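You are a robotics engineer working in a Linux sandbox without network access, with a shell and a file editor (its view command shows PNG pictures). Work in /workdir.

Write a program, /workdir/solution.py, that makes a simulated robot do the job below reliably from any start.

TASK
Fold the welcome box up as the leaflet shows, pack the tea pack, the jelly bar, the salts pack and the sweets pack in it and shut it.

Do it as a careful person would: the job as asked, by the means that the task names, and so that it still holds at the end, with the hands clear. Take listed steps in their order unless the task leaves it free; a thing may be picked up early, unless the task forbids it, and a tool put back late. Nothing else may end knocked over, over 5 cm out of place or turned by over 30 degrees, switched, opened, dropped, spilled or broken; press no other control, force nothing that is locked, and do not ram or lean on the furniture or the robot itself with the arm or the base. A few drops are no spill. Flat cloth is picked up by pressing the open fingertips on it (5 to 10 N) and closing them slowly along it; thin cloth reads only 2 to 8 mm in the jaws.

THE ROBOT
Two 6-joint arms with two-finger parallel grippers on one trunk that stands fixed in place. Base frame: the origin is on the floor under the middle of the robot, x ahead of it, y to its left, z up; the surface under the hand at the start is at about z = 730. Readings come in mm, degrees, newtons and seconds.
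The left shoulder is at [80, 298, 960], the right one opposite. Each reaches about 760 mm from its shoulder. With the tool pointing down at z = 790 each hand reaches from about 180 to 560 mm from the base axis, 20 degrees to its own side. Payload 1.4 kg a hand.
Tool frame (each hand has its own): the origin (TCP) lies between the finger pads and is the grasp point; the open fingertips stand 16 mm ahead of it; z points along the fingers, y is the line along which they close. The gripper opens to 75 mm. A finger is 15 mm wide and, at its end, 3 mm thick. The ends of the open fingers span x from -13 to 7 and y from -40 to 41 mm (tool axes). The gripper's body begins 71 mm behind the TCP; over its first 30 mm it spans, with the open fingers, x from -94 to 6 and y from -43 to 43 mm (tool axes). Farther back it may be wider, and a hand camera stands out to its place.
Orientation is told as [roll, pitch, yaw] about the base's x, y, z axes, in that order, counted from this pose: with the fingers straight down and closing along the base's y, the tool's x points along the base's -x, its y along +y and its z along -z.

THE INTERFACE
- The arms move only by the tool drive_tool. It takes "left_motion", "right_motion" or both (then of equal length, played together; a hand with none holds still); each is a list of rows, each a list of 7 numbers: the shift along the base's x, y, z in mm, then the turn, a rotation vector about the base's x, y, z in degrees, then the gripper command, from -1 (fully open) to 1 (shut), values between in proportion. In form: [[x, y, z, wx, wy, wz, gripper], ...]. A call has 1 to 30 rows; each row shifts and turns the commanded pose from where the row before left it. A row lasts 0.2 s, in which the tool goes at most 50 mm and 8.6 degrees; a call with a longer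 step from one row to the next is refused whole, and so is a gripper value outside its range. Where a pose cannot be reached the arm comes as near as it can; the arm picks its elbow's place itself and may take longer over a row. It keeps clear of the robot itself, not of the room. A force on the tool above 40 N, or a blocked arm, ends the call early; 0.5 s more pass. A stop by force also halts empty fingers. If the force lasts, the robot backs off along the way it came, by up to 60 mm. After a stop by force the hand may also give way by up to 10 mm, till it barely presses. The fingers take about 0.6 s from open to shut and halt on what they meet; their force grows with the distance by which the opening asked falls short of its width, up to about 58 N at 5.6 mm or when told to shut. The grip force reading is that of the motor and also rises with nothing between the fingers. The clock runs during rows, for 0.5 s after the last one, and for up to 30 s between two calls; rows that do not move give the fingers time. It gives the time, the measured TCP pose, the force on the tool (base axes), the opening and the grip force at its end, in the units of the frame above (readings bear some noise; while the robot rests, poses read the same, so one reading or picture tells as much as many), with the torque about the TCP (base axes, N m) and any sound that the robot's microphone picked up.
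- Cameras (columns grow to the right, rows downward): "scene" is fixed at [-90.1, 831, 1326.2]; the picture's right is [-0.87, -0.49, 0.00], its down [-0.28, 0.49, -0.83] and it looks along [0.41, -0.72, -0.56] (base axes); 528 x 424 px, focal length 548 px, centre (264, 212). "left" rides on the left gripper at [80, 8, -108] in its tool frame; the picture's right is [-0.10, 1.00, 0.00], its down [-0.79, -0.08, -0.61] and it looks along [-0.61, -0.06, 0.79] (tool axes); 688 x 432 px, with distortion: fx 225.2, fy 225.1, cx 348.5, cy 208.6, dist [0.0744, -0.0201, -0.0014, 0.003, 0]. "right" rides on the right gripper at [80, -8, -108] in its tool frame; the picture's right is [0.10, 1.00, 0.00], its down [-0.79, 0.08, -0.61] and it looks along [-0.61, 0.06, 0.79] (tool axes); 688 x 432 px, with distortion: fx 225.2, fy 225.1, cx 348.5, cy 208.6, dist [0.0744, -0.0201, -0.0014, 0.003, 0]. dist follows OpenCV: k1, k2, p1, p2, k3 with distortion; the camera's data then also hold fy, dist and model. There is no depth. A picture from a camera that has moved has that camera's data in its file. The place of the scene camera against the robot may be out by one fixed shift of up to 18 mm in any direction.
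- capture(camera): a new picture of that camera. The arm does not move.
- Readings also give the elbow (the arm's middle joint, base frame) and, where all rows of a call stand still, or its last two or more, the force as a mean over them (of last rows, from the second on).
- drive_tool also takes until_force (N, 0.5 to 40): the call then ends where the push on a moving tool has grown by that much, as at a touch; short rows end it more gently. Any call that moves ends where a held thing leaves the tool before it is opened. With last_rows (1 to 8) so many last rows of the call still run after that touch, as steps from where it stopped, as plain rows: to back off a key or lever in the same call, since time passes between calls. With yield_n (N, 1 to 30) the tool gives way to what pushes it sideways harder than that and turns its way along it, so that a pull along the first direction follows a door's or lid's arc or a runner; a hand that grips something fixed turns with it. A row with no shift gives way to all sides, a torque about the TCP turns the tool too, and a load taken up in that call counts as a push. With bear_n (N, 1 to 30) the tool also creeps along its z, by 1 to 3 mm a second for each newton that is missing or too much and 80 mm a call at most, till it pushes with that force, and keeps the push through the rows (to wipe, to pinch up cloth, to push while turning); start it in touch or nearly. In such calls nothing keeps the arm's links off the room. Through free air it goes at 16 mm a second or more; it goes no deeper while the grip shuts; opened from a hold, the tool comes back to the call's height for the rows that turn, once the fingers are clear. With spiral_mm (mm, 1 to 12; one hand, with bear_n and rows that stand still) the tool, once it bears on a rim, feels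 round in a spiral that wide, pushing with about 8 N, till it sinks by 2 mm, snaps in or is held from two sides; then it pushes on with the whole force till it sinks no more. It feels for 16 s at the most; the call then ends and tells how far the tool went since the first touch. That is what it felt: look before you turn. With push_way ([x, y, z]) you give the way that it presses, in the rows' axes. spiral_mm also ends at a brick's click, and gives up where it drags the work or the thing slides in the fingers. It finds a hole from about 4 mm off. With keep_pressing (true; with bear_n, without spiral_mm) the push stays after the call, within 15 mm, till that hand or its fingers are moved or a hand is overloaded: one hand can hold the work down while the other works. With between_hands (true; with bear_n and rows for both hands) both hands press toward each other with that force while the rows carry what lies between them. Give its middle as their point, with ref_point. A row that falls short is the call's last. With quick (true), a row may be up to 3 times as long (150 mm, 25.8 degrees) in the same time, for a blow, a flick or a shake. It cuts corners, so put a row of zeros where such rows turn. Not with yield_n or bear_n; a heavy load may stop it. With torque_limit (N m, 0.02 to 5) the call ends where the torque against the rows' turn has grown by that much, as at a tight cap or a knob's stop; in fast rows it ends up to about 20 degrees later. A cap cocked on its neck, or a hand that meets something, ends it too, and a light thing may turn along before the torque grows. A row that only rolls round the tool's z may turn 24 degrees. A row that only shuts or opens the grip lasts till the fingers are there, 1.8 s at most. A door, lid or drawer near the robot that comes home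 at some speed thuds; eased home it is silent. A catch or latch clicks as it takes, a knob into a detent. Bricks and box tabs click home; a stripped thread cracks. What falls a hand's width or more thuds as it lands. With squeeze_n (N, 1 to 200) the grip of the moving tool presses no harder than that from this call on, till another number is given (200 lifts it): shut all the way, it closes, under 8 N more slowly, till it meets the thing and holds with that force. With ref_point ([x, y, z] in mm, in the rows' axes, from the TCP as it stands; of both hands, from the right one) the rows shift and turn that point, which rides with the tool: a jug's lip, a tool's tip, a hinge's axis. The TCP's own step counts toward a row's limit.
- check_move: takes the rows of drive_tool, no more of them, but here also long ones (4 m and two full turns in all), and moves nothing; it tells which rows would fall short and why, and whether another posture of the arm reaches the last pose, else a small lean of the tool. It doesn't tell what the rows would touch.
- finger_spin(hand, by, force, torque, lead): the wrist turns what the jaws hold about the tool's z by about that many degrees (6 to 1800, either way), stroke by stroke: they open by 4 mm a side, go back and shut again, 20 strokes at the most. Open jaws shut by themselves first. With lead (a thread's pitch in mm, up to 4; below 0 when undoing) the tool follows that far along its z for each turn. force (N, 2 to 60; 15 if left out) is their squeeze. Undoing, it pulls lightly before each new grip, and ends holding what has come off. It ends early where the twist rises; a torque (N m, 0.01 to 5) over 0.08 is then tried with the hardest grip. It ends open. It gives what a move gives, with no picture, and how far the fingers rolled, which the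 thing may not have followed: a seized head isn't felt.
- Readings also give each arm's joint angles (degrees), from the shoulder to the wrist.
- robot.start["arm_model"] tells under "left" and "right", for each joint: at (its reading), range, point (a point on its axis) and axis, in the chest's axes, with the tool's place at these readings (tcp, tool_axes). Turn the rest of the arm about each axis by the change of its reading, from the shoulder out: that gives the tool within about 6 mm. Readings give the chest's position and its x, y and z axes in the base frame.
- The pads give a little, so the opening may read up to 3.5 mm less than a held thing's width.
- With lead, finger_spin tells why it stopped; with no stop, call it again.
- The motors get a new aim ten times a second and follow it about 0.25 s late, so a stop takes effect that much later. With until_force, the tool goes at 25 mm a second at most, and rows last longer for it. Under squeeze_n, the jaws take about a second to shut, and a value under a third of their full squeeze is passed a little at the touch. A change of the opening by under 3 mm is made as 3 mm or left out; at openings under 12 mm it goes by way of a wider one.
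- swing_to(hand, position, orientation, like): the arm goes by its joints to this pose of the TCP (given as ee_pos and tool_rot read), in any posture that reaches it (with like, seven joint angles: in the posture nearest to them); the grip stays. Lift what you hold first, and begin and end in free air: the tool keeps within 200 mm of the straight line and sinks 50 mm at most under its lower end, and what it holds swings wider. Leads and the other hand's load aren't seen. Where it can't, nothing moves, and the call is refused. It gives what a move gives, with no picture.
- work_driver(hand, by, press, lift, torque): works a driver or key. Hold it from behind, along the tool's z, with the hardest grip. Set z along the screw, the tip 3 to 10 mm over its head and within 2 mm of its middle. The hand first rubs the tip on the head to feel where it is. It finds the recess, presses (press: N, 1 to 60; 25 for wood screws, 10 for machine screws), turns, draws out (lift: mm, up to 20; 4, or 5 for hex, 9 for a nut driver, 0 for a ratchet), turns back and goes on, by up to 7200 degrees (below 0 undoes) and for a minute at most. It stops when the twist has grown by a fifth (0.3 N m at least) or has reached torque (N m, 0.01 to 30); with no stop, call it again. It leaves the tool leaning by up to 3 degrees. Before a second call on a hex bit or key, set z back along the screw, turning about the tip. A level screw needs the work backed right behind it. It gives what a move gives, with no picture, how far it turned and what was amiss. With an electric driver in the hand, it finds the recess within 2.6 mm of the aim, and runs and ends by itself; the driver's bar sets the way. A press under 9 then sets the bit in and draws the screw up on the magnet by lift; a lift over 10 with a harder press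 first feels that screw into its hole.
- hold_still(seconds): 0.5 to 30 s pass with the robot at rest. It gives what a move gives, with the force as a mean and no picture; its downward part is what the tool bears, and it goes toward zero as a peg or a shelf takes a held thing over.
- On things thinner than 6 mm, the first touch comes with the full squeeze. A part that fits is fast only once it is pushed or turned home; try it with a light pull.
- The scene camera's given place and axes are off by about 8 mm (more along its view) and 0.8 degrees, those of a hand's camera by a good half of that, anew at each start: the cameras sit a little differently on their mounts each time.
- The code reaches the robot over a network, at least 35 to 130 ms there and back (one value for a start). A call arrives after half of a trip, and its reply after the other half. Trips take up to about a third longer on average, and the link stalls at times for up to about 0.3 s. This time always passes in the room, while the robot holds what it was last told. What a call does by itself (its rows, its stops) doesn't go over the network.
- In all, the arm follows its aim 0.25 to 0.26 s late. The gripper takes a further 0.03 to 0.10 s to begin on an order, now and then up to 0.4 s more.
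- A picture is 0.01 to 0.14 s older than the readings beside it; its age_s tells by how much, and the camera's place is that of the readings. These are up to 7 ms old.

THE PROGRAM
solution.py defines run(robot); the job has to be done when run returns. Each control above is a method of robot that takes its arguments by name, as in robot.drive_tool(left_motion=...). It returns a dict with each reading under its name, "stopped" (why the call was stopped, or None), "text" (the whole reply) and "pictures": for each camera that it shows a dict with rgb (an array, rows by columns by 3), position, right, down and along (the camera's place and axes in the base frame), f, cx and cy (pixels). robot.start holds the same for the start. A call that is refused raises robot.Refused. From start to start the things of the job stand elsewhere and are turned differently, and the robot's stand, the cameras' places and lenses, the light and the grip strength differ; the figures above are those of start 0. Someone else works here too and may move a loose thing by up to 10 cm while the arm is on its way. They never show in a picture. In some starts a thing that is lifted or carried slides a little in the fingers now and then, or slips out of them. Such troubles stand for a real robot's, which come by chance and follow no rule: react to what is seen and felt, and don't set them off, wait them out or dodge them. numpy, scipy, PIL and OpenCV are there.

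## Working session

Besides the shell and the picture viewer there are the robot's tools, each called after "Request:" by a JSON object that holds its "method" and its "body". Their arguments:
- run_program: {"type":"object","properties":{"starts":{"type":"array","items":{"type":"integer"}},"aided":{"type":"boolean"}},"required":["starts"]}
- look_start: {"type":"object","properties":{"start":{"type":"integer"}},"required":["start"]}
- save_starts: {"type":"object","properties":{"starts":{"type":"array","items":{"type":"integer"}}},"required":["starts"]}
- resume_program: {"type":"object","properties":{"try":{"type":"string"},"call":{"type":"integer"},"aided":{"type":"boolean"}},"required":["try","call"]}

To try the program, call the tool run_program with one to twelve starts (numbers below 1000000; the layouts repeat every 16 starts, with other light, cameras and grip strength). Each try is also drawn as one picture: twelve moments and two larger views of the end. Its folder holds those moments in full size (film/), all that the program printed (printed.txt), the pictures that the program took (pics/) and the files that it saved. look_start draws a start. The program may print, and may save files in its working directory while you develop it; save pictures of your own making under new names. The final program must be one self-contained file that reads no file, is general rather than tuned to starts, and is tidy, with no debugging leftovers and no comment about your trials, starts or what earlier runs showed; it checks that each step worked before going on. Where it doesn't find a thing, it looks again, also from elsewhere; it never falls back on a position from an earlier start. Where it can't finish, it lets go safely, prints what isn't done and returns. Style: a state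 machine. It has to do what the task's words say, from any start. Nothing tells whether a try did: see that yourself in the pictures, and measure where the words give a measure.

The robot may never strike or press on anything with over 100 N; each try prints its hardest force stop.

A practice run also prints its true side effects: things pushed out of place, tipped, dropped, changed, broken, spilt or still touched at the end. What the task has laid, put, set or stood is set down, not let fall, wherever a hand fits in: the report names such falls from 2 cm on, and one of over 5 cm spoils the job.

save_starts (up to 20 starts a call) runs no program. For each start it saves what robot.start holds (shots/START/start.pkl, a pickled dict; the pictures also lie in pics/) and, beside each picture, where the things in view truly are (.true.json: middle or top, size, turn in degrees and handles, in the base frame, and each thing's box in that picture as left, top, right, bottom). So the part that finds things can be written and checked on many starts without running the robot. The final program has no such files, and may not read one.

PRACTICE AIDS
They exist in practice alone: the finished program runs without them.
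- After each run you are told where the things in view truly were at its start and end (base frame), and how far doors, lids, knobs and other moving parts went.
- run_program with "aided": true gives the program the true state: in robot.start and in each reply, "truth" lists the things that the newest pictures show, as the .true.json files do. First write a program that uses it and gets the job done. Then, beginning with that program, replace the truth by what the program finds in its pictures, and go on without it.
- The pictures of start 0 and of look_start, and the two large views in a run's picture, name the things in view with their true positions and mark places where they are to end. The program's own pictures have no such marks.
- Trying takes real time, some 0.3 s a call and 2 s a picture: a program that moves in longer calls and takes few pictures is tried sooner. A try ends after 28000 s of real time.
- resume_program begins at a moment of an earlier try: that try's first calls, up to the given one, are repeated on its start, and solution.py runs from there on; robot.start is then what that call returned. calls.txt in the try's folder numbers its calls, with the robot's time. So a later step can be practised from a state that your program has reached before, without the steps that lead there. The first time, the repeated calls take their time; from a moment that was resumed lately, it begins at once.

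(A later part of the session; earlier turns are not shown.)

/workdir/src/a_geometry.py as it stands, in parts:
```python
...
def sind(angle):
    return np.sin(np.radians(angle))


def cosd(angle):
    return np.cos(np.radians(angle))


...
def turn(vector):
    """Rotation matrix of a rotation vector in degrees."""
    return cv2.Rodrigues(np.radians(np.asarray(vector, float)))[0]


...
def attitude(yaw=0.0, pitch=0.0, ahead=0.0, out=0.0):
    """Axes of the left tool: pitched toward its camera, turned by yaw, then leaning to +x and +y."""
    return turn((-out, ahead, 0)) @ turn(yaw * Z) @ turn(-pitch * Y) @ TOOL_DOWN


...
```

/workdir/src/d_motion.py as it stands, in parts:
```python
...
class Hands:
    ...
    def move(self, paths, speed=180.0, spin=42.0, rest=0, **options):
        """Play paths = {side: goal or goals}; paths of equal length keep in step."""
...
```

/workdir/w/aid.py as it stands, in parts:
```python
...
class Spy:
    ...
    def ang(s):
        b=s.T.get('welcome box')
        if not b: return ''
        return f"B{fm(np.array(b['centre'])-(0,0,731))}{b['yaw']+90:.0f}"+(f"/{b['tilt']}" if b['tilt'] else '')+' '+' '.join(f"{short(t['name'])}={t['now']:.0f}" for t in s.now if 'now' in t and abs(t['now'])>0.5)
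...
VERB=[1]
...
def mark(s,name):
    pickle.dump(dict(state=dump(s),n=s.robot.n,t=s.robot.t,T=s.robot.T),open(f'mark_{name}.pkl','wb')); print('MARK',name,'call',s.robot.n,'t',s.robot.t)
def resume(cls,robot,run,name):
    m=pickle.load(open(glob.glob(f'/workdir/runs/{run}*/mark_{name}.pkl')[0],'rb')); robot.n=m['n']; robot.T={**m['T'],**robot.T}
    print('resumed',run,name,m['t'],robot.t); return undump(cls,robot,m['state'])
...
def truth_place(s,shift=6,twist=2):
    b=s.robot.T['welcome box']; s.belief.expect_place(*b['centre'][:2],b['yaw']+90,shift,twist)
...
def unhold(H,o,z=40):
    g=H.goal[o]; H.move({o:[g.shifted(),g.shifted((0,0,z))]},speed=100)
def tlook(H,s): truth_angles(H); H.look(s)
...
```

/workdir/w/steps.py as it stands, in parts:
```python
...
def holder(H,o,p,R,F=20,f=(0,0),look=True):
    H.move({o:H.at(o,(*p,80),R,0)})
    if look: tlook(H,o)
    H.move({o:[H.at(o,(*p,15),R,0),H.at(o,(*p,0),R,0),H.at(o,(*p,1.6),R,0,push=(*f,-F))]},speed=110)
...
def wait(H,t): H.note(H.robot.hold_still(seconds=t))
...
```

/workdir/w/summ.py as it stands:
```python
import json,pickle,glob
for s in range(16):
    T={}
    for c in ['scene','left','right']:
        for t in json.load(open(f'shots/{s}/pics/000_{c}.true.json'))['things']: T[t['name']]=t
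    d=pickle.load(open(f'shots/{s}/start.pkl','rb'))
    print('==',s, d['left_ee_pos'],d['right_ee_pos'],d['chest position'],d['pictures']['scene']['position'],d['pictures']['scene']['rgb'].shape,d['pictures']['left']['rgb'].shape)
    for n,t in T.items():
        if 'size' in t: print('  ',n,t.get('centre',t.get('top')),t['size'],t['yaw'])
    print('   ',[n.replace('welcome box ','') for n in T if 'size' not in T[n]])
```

View /workdir/w/leaf.png

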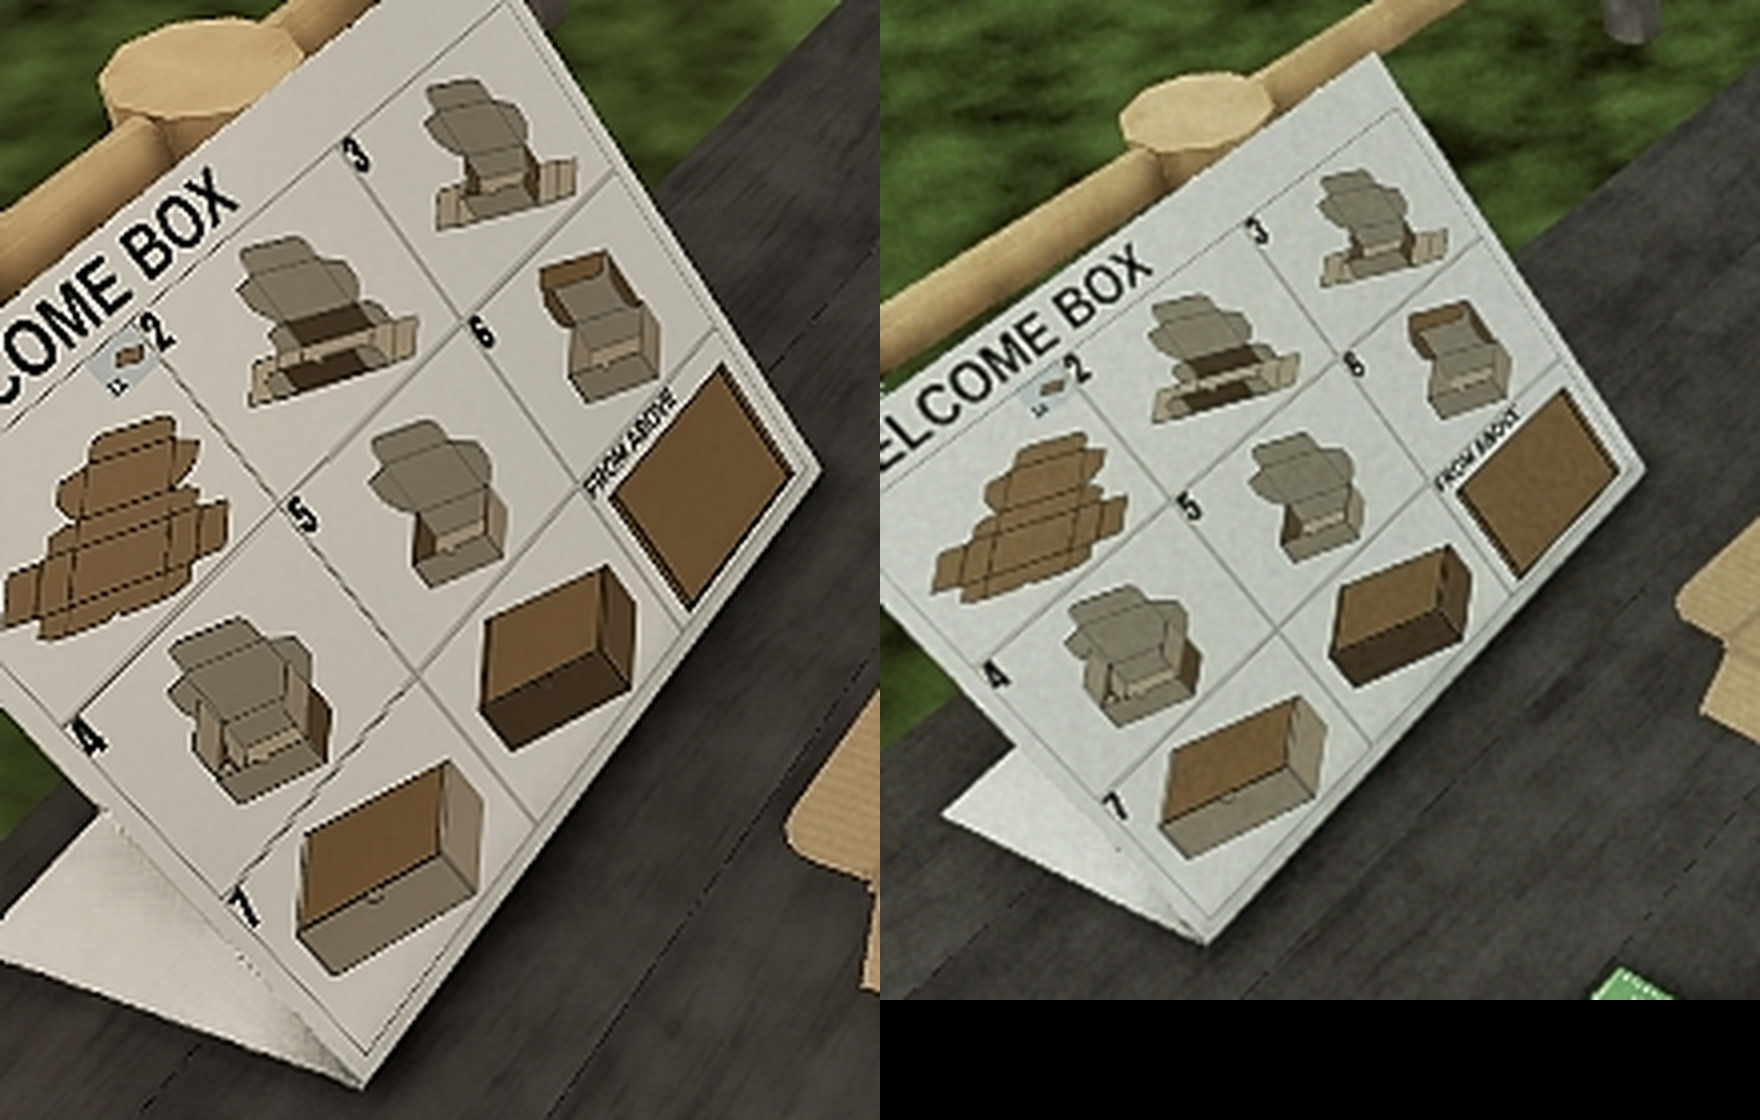

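View /workdir/start0/pics/000_scene.png

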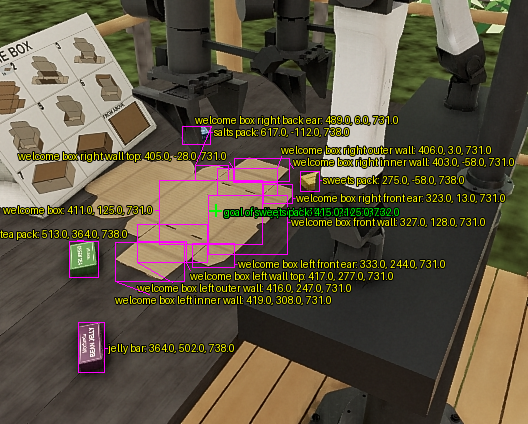

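```bash
cd /workdir; cat runs/028_start13/out.txt | cut -c1-260; ls runs/028_start13 runs/028_start13/film; cat w/lib.py; python w/summ.py
```

```text
resumed 023_start13 flat 34.3 34.7
catch RBE 6.2 6.2
back lift [38.2, 31.2] [12.0, 13.7]
back sweep 88 peak B(328 -2 0)0 RLW=18 LID=5 BW=88 RBE=14 rest B(328 -2 0)0 RLW=9 RBE=14 BW=40 LID=1
MARK b1 call 42 t 68.1
43 r(95 149 26) e(0 1 1) F(-3 1 1) B(328 -2 0)0 RBE=14 RLW=9 BW=40
44 r(98 81 21) e(4 -11 -3) F(0 -5 -1) B(329 -1 0)0 RBE=24 RLW=40 BW=34 LID=-3
45 r(80 79 36) e(7 -9 -7) F(3 -4 0) B(329 -1 0)1 RBE=18 RLW=31 BW=62 LID=-7
46 r(52 71 44) e(8 -1 -1) F(5 0 0) B(329 -1 0)1 RBE=15 RLW=17 BW=98 RWT=1
47 r(50 70 31) e(30 0 3) F(6 0 4) B(329 -1 0)1 RBE=14 RLW=17 ROW=-1 BW=101 RWT=2 LID=-2
49 r(50 69 26) e(40 1 13) F(6 -3 9) B(329 -1 0)0 RBE=12 ROW=-1 RLW=17 BW=102 RWT=2 LID=-4
50 r(48 67 18) e(48 3 17) F(7 -3 9) B(329 -1 0)0 RBE=12 ROW=-1 BW=103 RLW=17 RWT=2 LID=-5
51 r(49 66 14) e(52 4 19) F(7 -3 10) B(329 -1 0)0 RBE=11 ROW=-1 BW=103 RLW=17 RWT=2 LID=-6
52 r(50 65 13) e(56 5 21) F(9 -3 11) B(329 -1 0)0 RBE=11 ROW=-1 BW=103 RLW=17 RWT=2 LID=-5
54 r(79 159 41) e(1 1 0) F(0 0 0) B(323 -3 0)-3 RBE=10 RLW=18 RWT=1 BW=53
back over 145 extra 46 peak B(329 -1 0)0 RBE=9 BW=104 RLW=17 RWT=2 LID=-6 rest B(323 -3 0)-3 RBE=10 RLW=18 RWT=1 BW=53
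55  look r 147/270 d (6 1 2) P (323 -2 732 0) BW~55 RBE~11 RLW~19 | B(323 -3 0)-3 RBE=10 RLW=18 RWT=1 BW=53
56 l(-30 35 39) e(0 0 -2) F(0 1 -1) B(324 -3 0)-3 RBE=10 RLW=18 RWT=1 BW=53
57  look l 144/213 d (3 3 1) P (323 -2 732 0) BW~53 RBE~11 RLW~18 | B(324 -3 0)-3 RBE=10 RLW=18 RWT=1 BW=53
MARK back call 57 t 92.2
runs/028_start13:
calls.txt
film
film.png
mark_b1.pkl
mark_back.pkl
o026.jpg
o029.jpg
o036.jpg
o042.jpg
o055.jpg
o057.jpg
out.txt
p026.pkl
p029.pkl
p036.pkl
p042.pkl
p055.pkl
p057.pkl
pics
printed.txt
solution.py

runs/028_start13/film:
00_34s.png
01_39s.png
02_47s.png
03_53s.png
04_58s.png
05_63s.png
06_70s.png
07_76s.png
08_81s.png
09_87s.png
10_92s.png
11_92s.png
import glob,os,sys,pickle,time
import numpy as np
np.set_printoptions(precision=1,suppress=True,linewidth=170)
def load(g,d='/workdir/src'):
    for f in sorted(glob.glob(d+'/[a-z]_*.py')): exec(compile(open(f).read(),f,'exec'),g)
load(globals())
def overlay(b,pic,name=None,zoom=1,allp=False):
    im=cv2.resize(np.clip(pic.rgb,0,255).astype(np.uint8),None,fx=zoom,fy=zoom,interpolation=cv2.INTER_CUBIC)
    pa,pts,al,ou=b.visible_edges(pic,b.frames); hid=b.behind_hands(pic,pts)
    for p,h in zip(pic.project(pts),hid): cv2.circle(im,tuple(np.round((p+.5)*zoom-.5).astype(int)),0 if zoom==1 else 1,(255,0,0) if h else (0,255,255),-1)
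    if name: cv2.putText(im,name,(4,14),0,0.5,(255,255,0))
    return im
def sheet(ims,cols,f='/workdir/w/t.png',sc=1):
    ims=[cv2.resize(i,None,fx=sc,fy=sc,interpolation=cv2.INTER_AREA) for i in ims]
    ims=ims+[0*ims[0]]*(-len(ims)%cols)
    cv2.imwrite(f,np.vstack([np.hstack(ims[i:i+cols]) for i in range(0,len(ims),cols)])[...,::-1])
== 0 [281.0, 278.3, 985.6] [272.0, -11.7, 940.6] [0.0, -0.1, 959.9] [ -90.1  831.  1326.2] (424, 528, 3) (432, 688, 3)
   welcome box [411.0, 125.0, 731.0] [186.0, 112.0, 2.0] -92.0
   tea pack [513.0, 364.0, 738.0] [68.0, 42.0, 17.0] 137.0
   welcome box inside [415.0, 125.0, 732.0] [147.0, 86.0] -92.0
   jelly bar [364.0, 502.0, 738.0] [72.0, 30.0, 17.0] -44.0
   salts pack [617.0, -112.0, 738.0] [62.0, 40.0, 17.0] -129.0
   sweets pack [275.0, -58.0, 738.0] [56.0, 36.0, 17.0] 57.0
    ['right front ear', 'right wall top', 'right outer wall', 'right inner wall', 'front wall', 'left front ear', 'left wall top', 'left outer wall', 'left inner wall', 'right back ear']
== 1 [285.2, 170.4, 981.3] [262.9, -73.9, 979.9] [0.2, -0.2, 959.9] [ 350.3 -548.9 1459.2] (424, 528, 3) (432, 688, 3)
   welcome box [313.0, 71.0, 731.0] [186.0, 112.0, 2.0] -112.0
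   tea pack [283.0, 348.0, 738.0] [68.0, 42.0, 17.0] 120.0
   welcome box inside [317.0, 70.0, 732.0] [147.0, 86.0] -112.0
   jelly bar [399.0, 442.0, 738.0] [72.0, 30.0, 17.0] -157.0
   salts pack [315.0, -234.0, 738.0] [62.0, 40.0, 17.0] -178.0
   sweets pack [516.0, -223.0, 738.0] [56.0, 36.0, 17.0] 165.0
    ['right wall top', 'right inner wall', 'right outer wall', 'left front ear', 'right back ear', 'left outer wall', 'front wall', 'right front ear', 'left wall top', 'left inner wall']
== 2 [308.0, 245.5, 1016.6] [388.3, -421.3, 941.3] [-0.1, 0.1, 959.9] [ 136.3 -435.3 1655.4] (424, 528, 3) (432, 688, 3)
   welcome box [398.0, 131.0, 731.0] [186.0, 112.0, 2.0] -99.0
   tea pack [239.0, 445.0, 738.0] [68.0, 42.0, 17.0] 133.0
   welcome box inside [402.0, 131.0, 732.0] [147.0, 86.0] -99.0
   jelly bar [400.0, 489.0, 738.0] [72.0, 30.0, 17.0] 78.0
   salts pack [558.0, -172.0, 738.0] [62.0, 40.0, 17.0] 18.0
   sweets pack [467.0, -122.0, 738.0] [56.0, 36.0, 17.0] -171.0
    ['left front ear', 'front wall', 'left outer wall', 'left wall top', 'left inner wall', 'left back ear', 'back wall', 'right front ear', 'right outer wall', 'right wall top']
== 3 [327.0, 302.8, 1010.4] [270.8, -30.4, 983.0] [-0.0, 0.0, 960.1] [  -14.  -1295.4  1730.9] (424, 528, 3) (432, 688, 3)
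   welcome box [357.0, 155.0, 731.0] [186.0, 112.0, 2.0] -121.0
   tea pack [338.0, 512.0, 738.0] [68.0, 42.0, 17.0] 96.0
   welcome box inside [360.0, 153.0, 732.0] [147.0, 86.0] -121.0
   jelly bar [486.0, 358.0, 740.0] [72.0, 30.0, 17.0] -106.0
   salts pack [529.0, -125.0, 738.0] [62.0, 40.0, 17.0] -167.0
   sweets pack [302.0, -233.0, 738.0] [56.0, 36.0, 17.0] 163.0
    ['right inner wall', 'right wall top', 'right outer wall', 'right back ear', 'left front ear', 'right front ear', 'left outer wall', 'left wall top', 'front wall', 'left inner wall']
== 4 [318.8, 99.1, 940.5] [303.2, -137.8, 996.4] [-0.3, 0.0, 959.9] [  93.7  571.6 1526.2] (424, 528, 3) (432, 688, 3)
   welcome box [350.0, -69.0, 731.0] [186.0, 112.0, 2.0] -94.0
   tea pack [452.0, 247.0, 738.0] [68.0, 42.0, 17.0] 178.0
   welcome box inside [354.0, -69.0, 732.0] [147.0, 86.0] -94.0
   jelly bar [391.0, 353.0, 738.0] [72.0, 30.0, 17.0] 121.0
   salts pack [450.0, -242.0, 740.0] [62.0, 40.0, 17.0] 82.0
   sweets pack [369.0, -354.0, 738.0] [56.0, 36.0, 17.0] -112.0
    ['left wall top', 'left inner wall', 'left outer wall', 'left front ear', 'left back ear', 'front wall', 'right front ear', 'right outer wall', 'right wall top', 'right inner wall']
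== 5 [318.7, 276.0, 978.7] [268.2, -48.7, 941.6] [-0.0, 0.2, 960.0] [ 133.1  721.4 1457.6] (424, 528, 3) (432, 688, 3)
   welcome box [357.0, 130.0, 731.0] [186.0, 112.0, 2.0] -112.0
   tea pack [432.0, 424.0, 738.0] [68.0, 42.0, 17.0] 29.0
   welcome box inside [361.0, 128.0, 732.0] [147.0, 86.0] -112.0
   jelly bar [218.0, 331.0, 738.0] [72.0, 30.0, 17.0] -163.0
   salts pack [207.0, -199.0, 738.0] [62.0, 40.0, 17.0] 61.0
   sweets pack [580.0, -103.0, 738.0] [56.0, 36.0, 17.0] 108.0
    ['right inner wall', 'right wall top', 'right outer wall', 'right front ear', 'right back ear', 'left front ear', 'left outer wall', 'left wall top', 'left inner wall', 'front wall']
== 6 [286.1, 270.5, 941.2] [272.8, -13.4, 940.2] [0.0, 0.0, 960.1] [  93.8  824.1 1320.4] (424, 528, 3) (432, 688, 3)
   welcome box [378.0, 159.0, 731.0] [186.0, 112.0, 2.0] -92.0
   tea pack [400.0, 441.0, 738.0] [68.0, 42.0, 17.0] -56.0
   welcome box inside [382.0, 159.0, 732.0] [147.0, 86.0] -92.0
   jelly bar [593.0, 319.0, 738.0] [72.0, 30.0, 17.0] -72.0
   salts pack [278.0, -123.0, 738.0] [62.0, 40.0, 17.0] 2.0
   sweets pack [462.0, -115.0, 738.0] [56.0, 36.0, 17.0] -167.0
    ['left front ear', 'right front ear', 'right inner wall', 'right wall top', 'left outer wall', 'right outer wall', 'left wall top', 'front wall', 'left inner wall', 'left back ear']
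== 7 [355.1, 172.7, 942.0] [318.6, -92.3, 941.6] [0.2, -0.1, 960.0] [ 134.9 1088.8 1494.8] (424, 528, 3) (432, 688, 3)
   welcome box [502.0, 32.0, 731.0] [186.0, 112.0, 2.0] 141.0
   tea pack [462.0, 402.0, 738.0] [68.0, 42.0, 17.0] 25.0
   welcome box inside [500.0, 29.0, 732.0] [147.0, 86.0] 141.0
   jelly bar [400.0, 323.0, 738.0] [72.0, 30.0, 17.0] -5.0
   salts pack [472.0, -335.0, 738.0] [62.0, 40.0, 17.0] 140.0
   sweets pack [268.0, -239.0, 738.0] [56.0, 36.0, 17.0] 69.0
    ['right inner wall', 'right lid wing', 'right wall top', 'tuck flap', 'lid', 'right outer wall', 'right front ear', 'right back ear', 'back wall', 'left lid wing']
== 8 [344.5, 193.0, 974.5] [327.0, -63.3, 940.7] [-0.0, -0.2, 960.2] [ 402.1  648.1 1559.4] (424, 528, 3) (432, 688, 3)
   welcome box [455.0, 49.0, 731.0] [186.0, 112.0, 2.0] -90.0
   tea pack [584.0, 331.0, 738.0] [68.0, 42.0, 17.0] -26.0
   welcome box inside [459.0, 49.0, 732.0] [147.0, 86.0] -90.0
   jelly bar [452.0, 388.0, 738.0] [72.0, 30.0, 17.0] 179.0
   salts pack [392.0, -210.0, 738.0] [62.0, 40.0, 17.0] -132.0
   sweets pack [604.0, -169.0, 738.0] [56.0, 36.0, 17.0] -18.0
    ['right front ear', 'front wall', 'right outer wall', 'right wall top', 'left front ear', 'right inner wall', 'left wall top', 'left outer wall', 'left inner wall', 'right back ear']
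== 9 [347.3, 499.3, 944.9] [246.4, -482.4, 1004.3] [0.0, 0.1, 960.1] [ 298.2  591.6 1655.1] (424, 528, 3) (432, 688, 3)
   welcome box [414.0, -52.0, 731.0] [186.0, 112.0, 2.0] -158.0
   tea pack [493.0, 212.0, 738.0] [68.0, 42.0, 17.0] -30.0
   welcome box inside [416.0, -56.0, 732.0] [147.0, 86.0] -158.0
   jelly bar [542.0, 336.0, 738.0] [72.0, 30.0, 17.0] -168.0
   salts pack [564.0, -346.0, 738.0] [62.0, 40.0, 17.0] -145.0
   sweets pack [313.0, -341.0, 738.0] [56.0, 36.0, 17.0] -123.0
    ['right lid wing', 'right back ear', 'tuck flap', 'right inner wall', 'lid']
== 10 [316.2, 234.4, 1002.9] [268.7, -48.9, 983.2] [-0.0, 0.0, 960.0] [ 338.3 -663.2 1439.9] (424, 528, 3) (432, 688, 3)
   welcome box [368.0, 86.0, 731.0] [186.0, 112.0, 2.0] -69.0
   tea pack [548.0, 254.0, 740.0] [68.0, 42.0, 17.0] 82.0
   welcome box inside [372.0, 87.0, 732.0] [147.0, 86.0] -69.0
   jelly bar [429.0, 415.0, 738.0] [72.0, 30.0, 17.0] -15.0
   salts pack [515.0, -172.0, 738.0] [62.0, 40.0, 17.0] -79.0
   sweets pack [362.0, -226.0, 738.0] [56.0, 36.0, 17.0] 6.0
    ['right front ear', 'left wall top', 'left inner wall', 'left outer wall', 'front wall', 'left back ear', 'left front ear', 'right outer wall', 'right wall top', 'right inner wall']
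== 11 [304.6, 136.9, 1016.0] [319.1, -94.4, 941.3] [0.0, 0.1, 960.1] [  89.3  -43.9 1771.7] (424, 528, 3) (432, 688, 3)
   welcome box [307.0, 12.0, 731.0] [186.0, 112.0, 2.0] -52.0
   tea pack [408.0, 315.0, 738.0] [68.0, 42.0, 17.0] 85.0
   welcome box inside [310.0, 15.0, 732.0] [147.0, 86.0] -52.0
   jelly bar [214.0, 287.0, 738.0] [72.0, 30.0, 17.0] 91.0
   salts pack [598.0, -240.0, 738.0] [62.0, 40.0, 17.0] -79.0
   sweets pack [209.0, -246.0, 738.0] [56.0, 36.0, 17.0] -14.0
    ['right front ear', 'right outer wall', 'right wall top', 'front wall', 'right inner wall', 'right back ear', 'back wall', 'left back ear', 'left front ear', 'left outer wall']
== 12 [328.9, 219.0, 965.1] [376.5, -453.9, 939.1] [0.1, 0.2, 960.0] [ 195.4 -558.1 1592.2] (424, 528, 3) (432, 688, 3)
   welcome box [392.0, 101.0, 731.0] [186.0, 112.0, 2.0] -127.0
   tea pack [502.0, 504.0, 738.0] [68.0, 42.0, 17.0] 171.0
   welcome box inside [395.0, 99.0, 732.0] [147.0, 86.0] -127.0
   jelly bar [500.0, 404.0, 738.0] [72.0, 30.0, 17.0] -170.0
   salts pack [632.0, -216.0, 738.0] [62.0, 40.0, 17.0] 1.0
   sweets pack [429.0, -171.0, 738.0] [56.0, 36.0, 17.0] 3.0
    ['left front ear', 'front wall', 'left outer wall', 'left wall top', 'left inner wall', 'right front ear', 'left back ear', 'back wall', 'right outer wall', 'right wall top']
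== 13 [314.5, 109.2, 982.4] [362.4, -155.5, 941.6] [-0.0, -0.1, 959.8] [ 277.9  608.  1449.7] (424, 528, 3) (432, 688, 3)
   welcome box [361.0, -5.0, 731.0] [186.0, 112.0, 2.0] -91.0
   tea pack [442.0, 287.0, 738.0] [68.0, 42.0, 17.0] -10.0
   welcome box inside [365.0, -6.0, 732.0] [147.0, 86.0] -91.0
   jelly bar [342.0, 247.0, 738.0] [72.0, 30.0, 17.0] -78.0
   salts pack [350.0, -344.0, 738.0] [62.0, 40.0, 17.0] 119.0
   sweets pack [513.0, -325.0, 738.0] [56.0, 36.0, 17.0] 50.0
    ['right wall top', 'right outer wall', 'right inner wall', 'right back ear', 'right front ear', 'left front ear', 'left outer wall', 'left wall top', 'left inner wall', 'back wall']
== 14 [264.2, 462.9, 981.5] [370.8, -137.3, 940.6] [0.1, -0.0, 960.2] [ 192.8  253.  1774.8] (424, 528, 3) (432, 688, 3)
   welcome box [319.0, 37.0, 731.0] [186.0, 112.0, 2.0] -73.0
   tea pack [449.0, 267.0, 738.0] [68.0, 42.0, 17.0] -142.0
   welcome box inside [323.0, 38.0, 732.0] [147.0, 86.0] -73.0
   jelly bar [510.0, 150.0, 740.0] [72.0, 30.0, 17.0] 49.0
   salts pack [436.0, -255.0, 738.0] [62.0, 40.0, 17.0] -5.0
   sweets pack [268.0, -297.0, 738.0] [56.0, 36.0, 17.0] -119.0
    ['right inner wall', 'right wall top', 'right outer wall', 'right front ear', 'right back ear', 'right lid wing', 'front wall', 'back wall', 'lid', 'left inner wall']
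== 15 [215.8, 511.0, 989.0] [324.1, -75.4, 941.0] [0.1, -0.1, 959.9] [-176.4 -278.1 1859.3] (424, 528, 3) (432, 688, 3)
   welcome box [327.0, 84.0, 731.0] [186.0, 112.0, 2.0] -125.0
   tea pack [600.0, 433.0, 738.0] [68.0, 42.0, 17.0] 2.0
   welcome box inside [331.0, 81.0, 732.0] [147.0, 86.0] -125.0
   jelly bar [504.0, 325.0, 738.0] [72.0, 30.0, 17.0] -139.0
   salts pack [520.0, -114.0, 740.0] [62.0, 40.0, 17.0] 156.0
   sweets pack [305.0, -142.0, 738.0] [56.0, 36.0, 17.0] -80.0
    ['right back ear', 'right outer wall', 'right wall top', 'right lid wing', 'right inner wall', 'back wall', 'lid', 'right front ear', 'front wall', 'tuck flap']
```

```bash
cd /workdir; python -c "
import cv2,numpy as np,glob
fs=sorted(glob.glob('runs/028_start13/film/*.png'))
ims=[cv2.imread(f) for f in fs]; print(ims[0].shape)
cv2.imwrite('w/t.png',np.vstack([np.hstack(ims[5:7]),np.hstack(ims[7:9])]))"
```

```text
(400, 640, 3)
```

View /workdir/w/t.png

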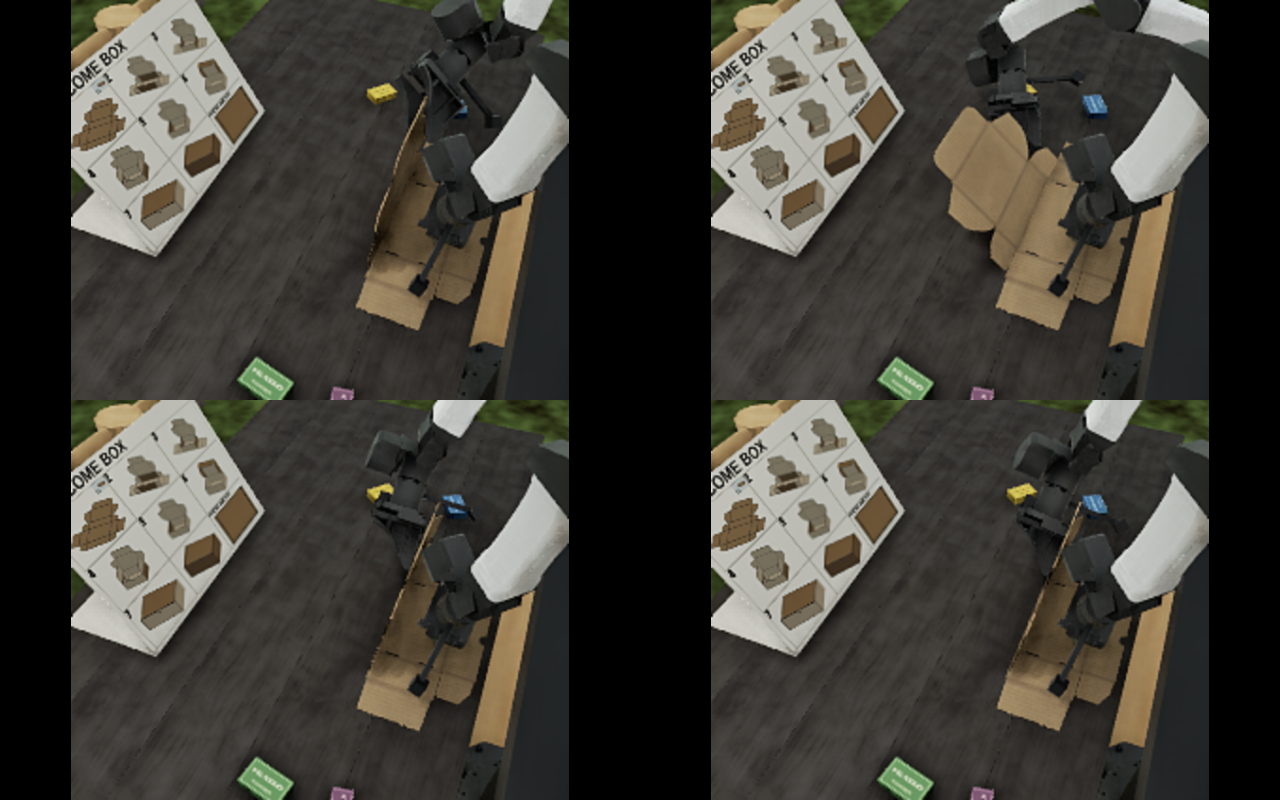

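```bash
cd /workdir; cat > solution.py <<'E'
import sys; sys.path.insert(0,'/workdir/w')
from steps import *
@main
def run(robot,st):
    H=resume(Hands,robot,'028_start13','back'); VERB[0]=0
    s,o=RIGHT,LEFT
    holder(H,o,(-35,35),attitude(-90,25,-15,10),22,(0,1.5)); VERB[0]=1
    def A(a,w=0,back=0,f=0,e=0,u=32):
        r=vec(cosd(a),0,sind(a)); n=vec(-sind(a),0,cosd(a)); R=turn(r*e)@attitude(-90,45,90-a)
        return H.at(s,vec(56,100,1)+u*r-back*R[:,2],R,w,push=f*n)
    H.move({s:A(53,50,50)}); tlook(H,s)
    H.move({s:A(53,50)},speed=80); H.move({s:A(53,0)},rest=2)
    for a in (70,85,100,110,120,130,140,150):
        H.move({s:A(a,0,0,np.interp(a,[53,150],[0,11]),-6)},speed=60,spin=20,rest=2)
    wait(H,3); print(H.robot.ang()); tlook(H,s)
    H.move({s:[A(a,0,0,0,-3) for a in (130,110,90)]},spin=25)
    H.move({s:[A(85,40),A(85,40,60)]}); tlook(H,s)
    unhold(H,o); tlook(H,o); mark(H,'back')
E
```

```text
(no output)
```

Request:
{"method": "resume_program", "body": {"try": "028_start13", "call": 57, "aided": true}}

```text
start 13: the program ran to its end; ended at 133 s after 28 calls; force stops 0; side effects: none; picture: runs/029_start13/film.png
truly, at the start (base frame, mm): welcome box middle [361.0, -5.0, 731.0], turned -91.0 degrees; tea pack middle [442.0, 287.0, 738.0], turned -10.0 degrees; welcome box inside top [365.0, -6.0, 732.0], turned -91.0 degrees; jelly bar middle [342.0, 247.0, 738.0], turned -78.0 degrees; salts pack middle [350.0, -344.0, 738.0], turned 119.0 degrees; sweets pack middle [513.0, -325.0, 738.0], turned 50.0 degrees; welcome box right wall top middle [358.0, -158.0, 731.0], turned to 0.0 degrees (shut 90.0, open 0.0); welcome box right outer wall middle [359.0, -127.0, 731.0], turned to -0.0 degrees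 (shut 90.0, open 0.0); welcome box right inner wall middle [358.0, -189.0, 731.0], turned to 0.0 degrees (shut 90.0, open 0.0); welcome box right back ear middle [442.0, -122.0, 731.0], turned to 0.0 degrees (shut 90.0, open 0.0); welcome box right front ear middle [276.0, -120.0, 731.0], turned to -0.0 degrees (shut 90.0, open 0.0); welcome box left front ear middle [280.0, 111.0, 731.0], turned to -0.0 degrees (shut 90.0, open 0.0); welcome box left outer wall middle [363.0, 116.0, 731.0], turned to -0.0 degrees (shut 90.0, open 0.0); welcome box left wall top middle [363.0, 147.0, 731.0], turned to 0.0 degrees (shut 90.0, open 0.0); welcome box left inner wall middle [364.0, 178.0, 731.0], turned to 0.0 degrees (shut 90.0, open 0.0); welcome box back wall middle [445.0, -7.0, 731.0], turned to -0.0 degrees (shut 90.0, open 0.0)
truly, at the end (base frame, mm): welcome box middle [352.0, 15.0, 731.0], turned -94.0 degrees; tea pack middle [453.0, 377.0, 738.0], turned -11.0 degrees; welcome box inside top [356.0, 15.0, 732.0], turned -94.0 degrees; jelly bar middle [342.0, 379.0, 738.0], turned -78.0 degrees; salts pack middle [350.0, -344.0, 738.0], turned 119.0 degrees; sweets pack middle [513.0, -325.0, 738.0], turned 50.0 degrees; welcome box front wall middle [269.0, 22.0, 731.0], turned to -0.0 degrees (shut 90.0, open 0.0); welcome box right lid wing middle [430.0, -97.0, 840.0], turned to 7.8 degrees (shut 90.0, open 0.0); welcome box right back ear middle [406.0, -105.0, 757.0], turned to 7.0 degrees (shut 90.0, open 0.0); welcome box right inner wall middle [338.0, -167.0, 732.0], turned to -0.0 degrees (shut 90.0, open 0.0); welcome box right wall top middle [341.0, -137.0, 732.0], turned to 1.1 degrees (shut 90.0, open 0.0); welcome box right outer wall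 middle [343.0, -106.0, 731.0], turned to 0.5 degrees (shut 90.0, open 0.0); welcome box left front ear middle [279.0, 137.0, 731.0], turned to 0.3 degrees (shut 90.0, open 0.0); welcome box back wall middle [418.0, 10.0, 758.0], turned to 69.5 degrees (shut 90.0, open 0.0); welcome box left outer wall middle [362.0, 137.0, 731.0], turned to 0.1 degrees (shut 90.0, open 0.0); welcome box right front ear middle [261.0, -94.0, 732.0], turned to 1.3 degrees (shut 90.0, open 0.0)
truly, parts that move: welcome box right wall top turns from 90 (shut) to 0 (open) degrees: 0 at the start, 0 to 2.5 on the way, 1.1 at the end; welcome box right outer wall turns from 90 (shut) to 0 (open) degrees: -0 at the start, -1.1 to 1.8 on the way, 0.5 at the end; welcome box right inner wall turns from 90 (shut) to 0 (open) degrees: 0 at the start, 0 to 0 on the way, -0 at the end; welcome box right back ear turns from 90 (shut) to 0 (open) degrees: 0 at the start, -5.5 to 31.2 on the way, 7 at the end; welcome box right front ear turns from 90 (shut) to 0 (open) degrees: -0 at the start, -0 to 1.8 on the way, 1.3 at the end; welcome box left front ear turns from 90 (shut) to 0 (open) degrees: -0 at the start, -0 to 0.3 on the way, 0.3 at the end; welcome box left outer wall turns from 90 (shut) to 0 (open) degrees: -0 at the start, -0.1 to 0.3 on the way, 0.1 at the end; welcome box left wall top turns from 90 (shut) to 0 (open) degrees: 0 at the start, 0 to 0.2 on the way, 0.1 at the end
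```

```bash
cd /workdir; cat runs/029_start13/out.txt | cut -c1-220; python -c "
import cv2,numpy as np,glob
fs=sorted(glob.glob('runs/029_start13/film/*.png'))
ims=[cv2.imread(f)[:,70:570] for f in fs]
cv2.imwrite('w/t.png',np.vstack([np.hstack(ims[3:6]),np.hstack(ims[6:9])]))"
```

```text
resumed 028_start13 back 92.2 92.4
 !!   row 12 (row 12: the arm would meet the robot's body; short by 17.0 mm and 3.0 degrees) off [129, 2]
62 l(-36 34 5) e(0 0 0) F(0 0 1) B(324 -3 0)-3 RBE=10 RLW=18 RWT=1 BW=53
63 r(94 135 52) e(-2 0 -3) F(0 -1 0) w50.2 B(324 -3 0)-3 RLW=18 RBE=10 BW=53 RWT=1
64  look r 164/358 d (1 2 1) P (321 -3 732 0) BW~54 RBE~10 RLW~18 | B(324 -3 0)-3 RLW=18 RBE=10 BW=53 RWT=1
65 r(86 107 37) e(10 -7 10) F(4 -4 4) w50.2 B(323 -3 0)-3 RBE=10 RLW=30 RWT=1 BW=46 LID=6
66 r(85 106 38) e(10 -6 12) F(3 -3 5) w1.2 B(322 0 0)-1 RBE=1 RLW=2 RWT=1 BW=50 LID=3
67 r(71 105 45) e(4 -5 14) F(4 -6 5) w1.0 B(322 0 0)0 RBE=-3 RLW=-2 RWT=1 BW=68
68 r(59 105 47) e(0 -5 14) F(4 -8 9) w1.0 B(322 1 0)0 RBE=-2 RLW=-1 RWT=1 BW=83
69 r(45 105 45) e(-5 -5 13) F(0 -11 13) w1.2 B(323 2 0)1 RBE=-1 RLW=-1 RWT=1 BW=99
70 r(37 100 42) e(-8 0 11) F(0 -11 15) w1.2 B(323 6 0)2 RWT=1 BW=110 LID=-3
71 r(28 96 35) e(-12 4 7) F(-4 -9 18) w1.2 B(325 13 0)2 RBE=1 RLW=2 RWT=1 BW=125 LID=-9
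72 r(31 94 37) e(-4 6 11) F(0 -9 22) w1.2 B(327 15 0)2 RBE=1 RLW=4 RWT=1 BW=122 LID=4
 !!   row 3 (row 3: the arm would meet the robot's body; short by 3.0 mm and 1.0 degrees) off [11, 116]
75 r(31 107 43) e(0 0 0) F(0 1 4) w1.9 B(330 6 1)-4/1 RLW=5 ROW=1 RWT=1 LID=12 BW=120 RFE=1
 !!   row 10 (row 10: the arm would meet the robot's body; short by 3.0 mm and 1.0 degrees) off [13, 209]
78 r(21 114 40) e(0 0 0) F(1 1 1) w1.2 B(337 -1 2)-9/1 RBE=-3 ROW=1 RLW=2 RWT=1 LID=5 BW=127 RFE=1
B(337 -1 2)-9/1 RBE=-3 ROW=1 RLW=1 RWT=1 LID=5 BW=127 RFE=1
80  look r 36/179 d (9 5 2) P (321 -2 733 0) BW~127 LID~5 RBE~-2 ROW~3 RWT~2 | B(337 -1 2)-9/1 RBE=-3 ROW=1 RLW=1 RWT=1 LID=5 BW=127 RFE=1
81 r(74 94 47) e(18 6 14) F(-1 -2 2) w1.2 B(353 17 0)-4 RBE=-6 RLW=-6 ROW=1 RWT=1 BW=96 RFE=1
82 r(62 143 74) e(-1 0 -2) F(0 2 -1) w40.1 B(352 16 0)-5 RLW=8 RBE=7 RWT=1 ROW=1 RFE=1 BW=70
83  look r 16/271 d (-1 0 0) P (321 -2 733 0) BW~70 LID~5 RBE~7 RLW~8 | B(352 16 0)-5 RLW=8 RBE=7 RWT=1 ROW=1 RFE=1 BW=70
84 l(-34 36 41) e(0 2 -3) F(0 0 0) B(352 15 0)-4 RLW=8 RBE=7 RWT=1 BW=70 RFE=1
85  look l 8/214 d (-1 0 -1) P (321 -2 733 0) BW~70 LID~5 RBE~7 RLW~8 | B(352 15 0)-4 RLW=8 RBE=7 RWT=1 BW=70 RFE=1
MARK back call 85 t 132.3
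```

View /workdir/w/t.png

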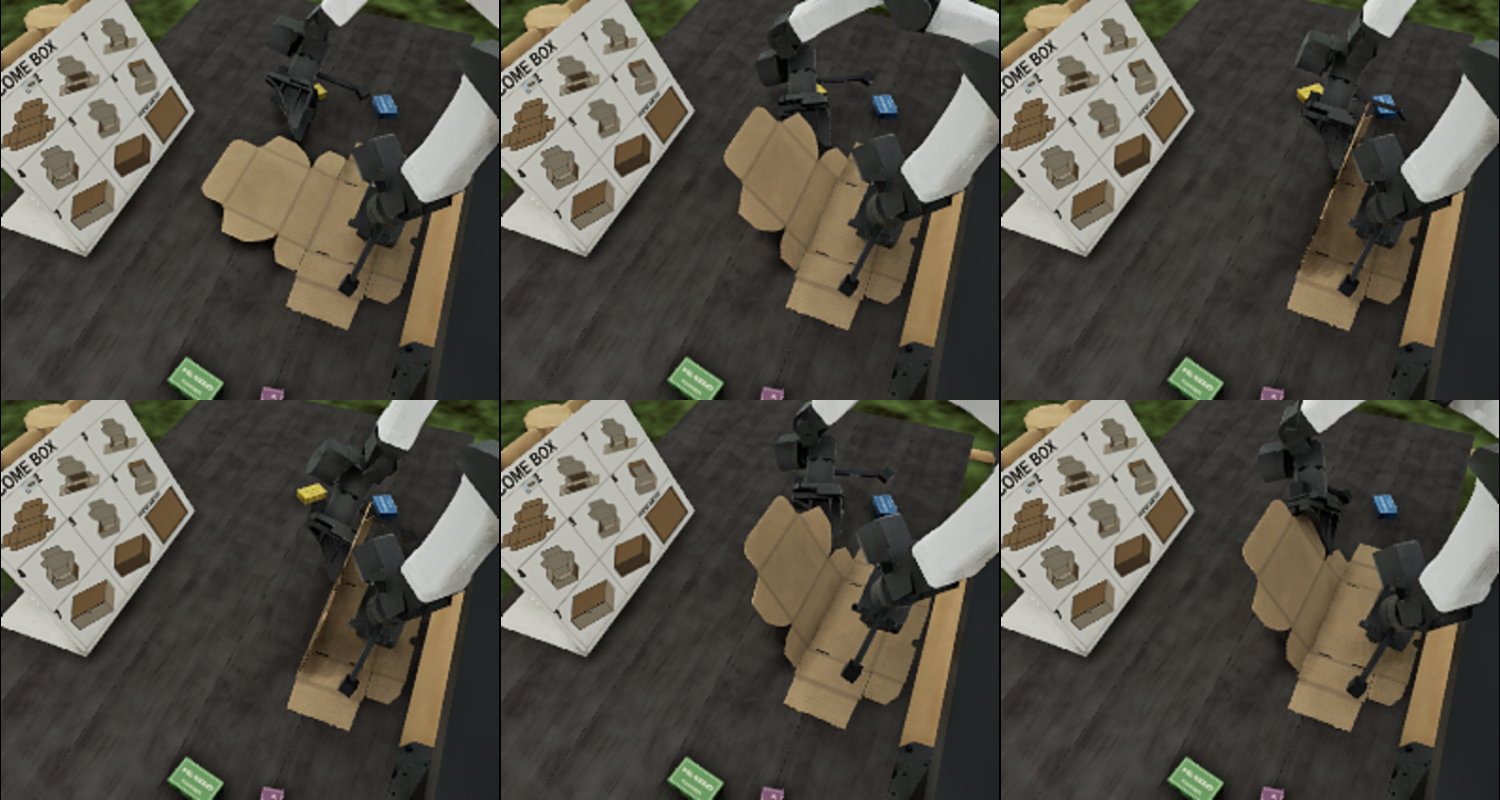

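```bash
cd /workdir; cat >> w/steps.py <<'E'
def relocate(H,*sides):
    truth_place(H,4,2)
    for s in sides: tlook(H,s)
def over(H,s,end,a0,a1,beta=40,u=30,y=104,e=-4,step=12,hold=3):
    """end=+1 back wall, -1 front wall; pinch the ear at a0 and roll to a1"""
    def A(a,w=0,back=0,f=0,e=0):
        r=vec(end*cosd(a),0,sind(a)); R=turn(r*e*end)@attitude(-90,90-beta,end*(90-a))
        return H.at(s,vec(56*end,y,1)+u*r-back*R[:,2],R,w,push=-f*Z)
    H.move({s:A(a0,44,55)}); tlook(H,s)
    H.move({s:A(a0,44)},speed=80); H.move({s:A(a0,0)},rest=1)
    for a in np.arange(a1,a0,-step)[::-1]:
        H.move({s:A(a,0,0,np.interp(a,[a0,150],[0,3]),e)},speed=60,spin=25,rest=1)
    wait(H,hold); print('peak',H.robot.ang())
    H.move({s:[A(a,0,0,0,e/2) for a in np.linspace(a1,a1*.58,4)]},spin=30)
    H.move({s:[A(a1*.58,40),A(a1*.58,40,60)]}); relocate(H,s); print('rest',H.robot.ang())
E
cat > solution.py <<'E'
import sys; sys.path.insert(0,'/workdir/w')
from steps import *
@main
def run(robot,st):
    H=resume(Hands,robot,'029_start13','back'); VERB[0]=1
    s,o=RIGHT,LEFT
    truth_place(H,4,2)
    H.move({o:H.at(o,(0,230,120),attitude(0,10),60)}); relocate(H,o,s)
    over(H,s,1,70,165); mark(H,'back')
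E
```

```text
(no output)
```

Request:
{"method": "resume_program", "body": {"try": "029_start13", "call": 85, "aided": true}}

```text
start 13: the program ran to its end; ended at 165 s after 25 calls; force stops 0; side effects: none; picture: runs/030_start13/film.png
truly, at the start (base frame, mm): welcome box middle [361.0, -5.0, 731.0], turned -91.0 degrees; tea pack middle [442.0, 287.0, 738.0], turned -10.0 degrees; welcome box inside top [365.0, -6.0, 732.0], turned -91.0 degrees; jelly bar middle [342.0, 247.0, 738.0], turned -78.0 degrees; salts pack middle [350.0, -344.0, 738.0], turned 119.0 degrees; sweets pack middle [513.0, -325.0, 738.0], turned 50.0 degrees; welcome box right wall top middle [358.0, -158.0, 731.0], turned to 0.0 degrees (shut 90.0, open 0.0); welcome box right outer wall middle [359.0, -127.0, 731.0], turned to -0.0 degrees (shut 90.0, open 0.0); welcome box right inner wall middle [358.0, -189.0, 731.0], turned to 0.0 degrees (shut 90.0, open 0.0); welcome box right back ear middle [442.0, -122.0, 731.0], turned to 0.0 degrees (shut 90.0, open 0.0); welcome box right front ear middle [276.0, -120.0, 731.0], turned to -0.0 degrees (shut 90.0, open 0.0); welcome box left front ear middle [280.0, 111.0, 731.0], turned to -0.0 degrees (shut 90.0, open 0.0); welcome box left outer wall middle [363.0, 116.0, 731.0], turned to -0.0 degrees (shut 90.0, open 0.0); welcome box left wall top middle [363.0, 147.0, 731.0], turned to 0.0 degrees (shut 90.0, open 0.0); welcome box left inner wall middle [364.0, 178.0, 731.0], turned to 0.0 degrees (shut 90.0, open 0.0); welcome box back wall middle [445.0, -7.0, 731.0], turned to -0.0 degrees (shut 90.0, open 0.0)
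truly, at the end (base frame, mm): welcome box middle [314.0, 14.0, 731.0], turned -87.0 degrees; tea pack middle [453.0, 377.0, 738.0], turned -11.0 degrees; welcome box inside top [318.0, 14.0, 732.0], turned -87.0 degrees; jelly bar middle [342.0, 379.0, 738.0], turned -78.0 degrees; sweets pack middle [513.0, -325.0, 738.0], turned 50.0 degrees; welcome box right lid wing middle [395.0, -88.0, 843.0], turned to 0.3 degrees (shut 90.0, open 0.0); welcome box right back ear middle [382.0, -98.0, 757.0], turned to -1.1 degrees (shut 90.0, open 0.0); welcome box right wall top middle [321.0, -139.0, 731.0], turned to 1.1 degrees (shut 90.0, open 0.0); welcome box right inner wall middle [323.0, -169.0, 732.0], turned to -0.0 degrees (shut 90.0, open 0.0); welcome box right outer wall middle [320.0, -108.0, 731.0], turned to 0.0 degrees (shut 90.0, open 0.0); welcome box left lid wing middle [384.0, 124.0, 843.0], turned to 0.0 degrees (shut 90.0, open 0.0); welcome box left back ear middle [370.0, 132.0, 757.0], turned to -0.8 degrees (shut 90.0, open 0.0); welcome box left inner wall middle [304.0, 197.0, 731.0], turned to 0.0 degrees (shut 90.0, open 0.0); welcome box lid middle [389.0, 18.0, 841.0], turned to 6.9 degrees (shut 90.0, open 0.0); welcome box back wall middle [376.0, 17.0, 759.0], turned to 76.4 degrees (shut 90.0, open 0.0); welcome box left wall top middle [306.0, 167.0, 731.0], turned to 0.2 degrees (shut 90.0, open 0.0)
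truly, parts that move: welcome box right wall top turns from 90 (shut) to 0 (open) degrees: 0 at the start, 0 to 1.2 on the way, 1.1 at the end; welcome box right outer wall turns from 90 (shut) to 0 (open) degrees: -0 at the start, -0 to 1.8 on the way, 0 at the end; welcome box right inner wall turns from 90 (shut) to 0 (open) degrees: 0 at the start, 0 to 0 on the way, -0 at the end; welcome box right back ear turns from 90 (shut) to 0 (open) degrees: 0 at the start, -15.4 to 10.4 on the way, -1.1 at the end; welcome box right front ear turns from 90 (shut) to 0 (open) degrees: -0 at the start, -0 to 1.8 on the way, 1.2 at the end; welcome box left front ear turns from 90 (shut) to 0 (open) degrees: -0 at the start, -0 to 0.3 on the way, 0.3 at the end; welcome box left outer wall turns from 90 (shut) to 0 (open) degrees: -0 at the start, -0.1 to 0.2 on the way, 0.1 at the end; welcome box left wall top turns from 90 (shut) to 0 (open) degrees: 0 at the start, 0 to 0.2 on the way, 0.2 at the end
```

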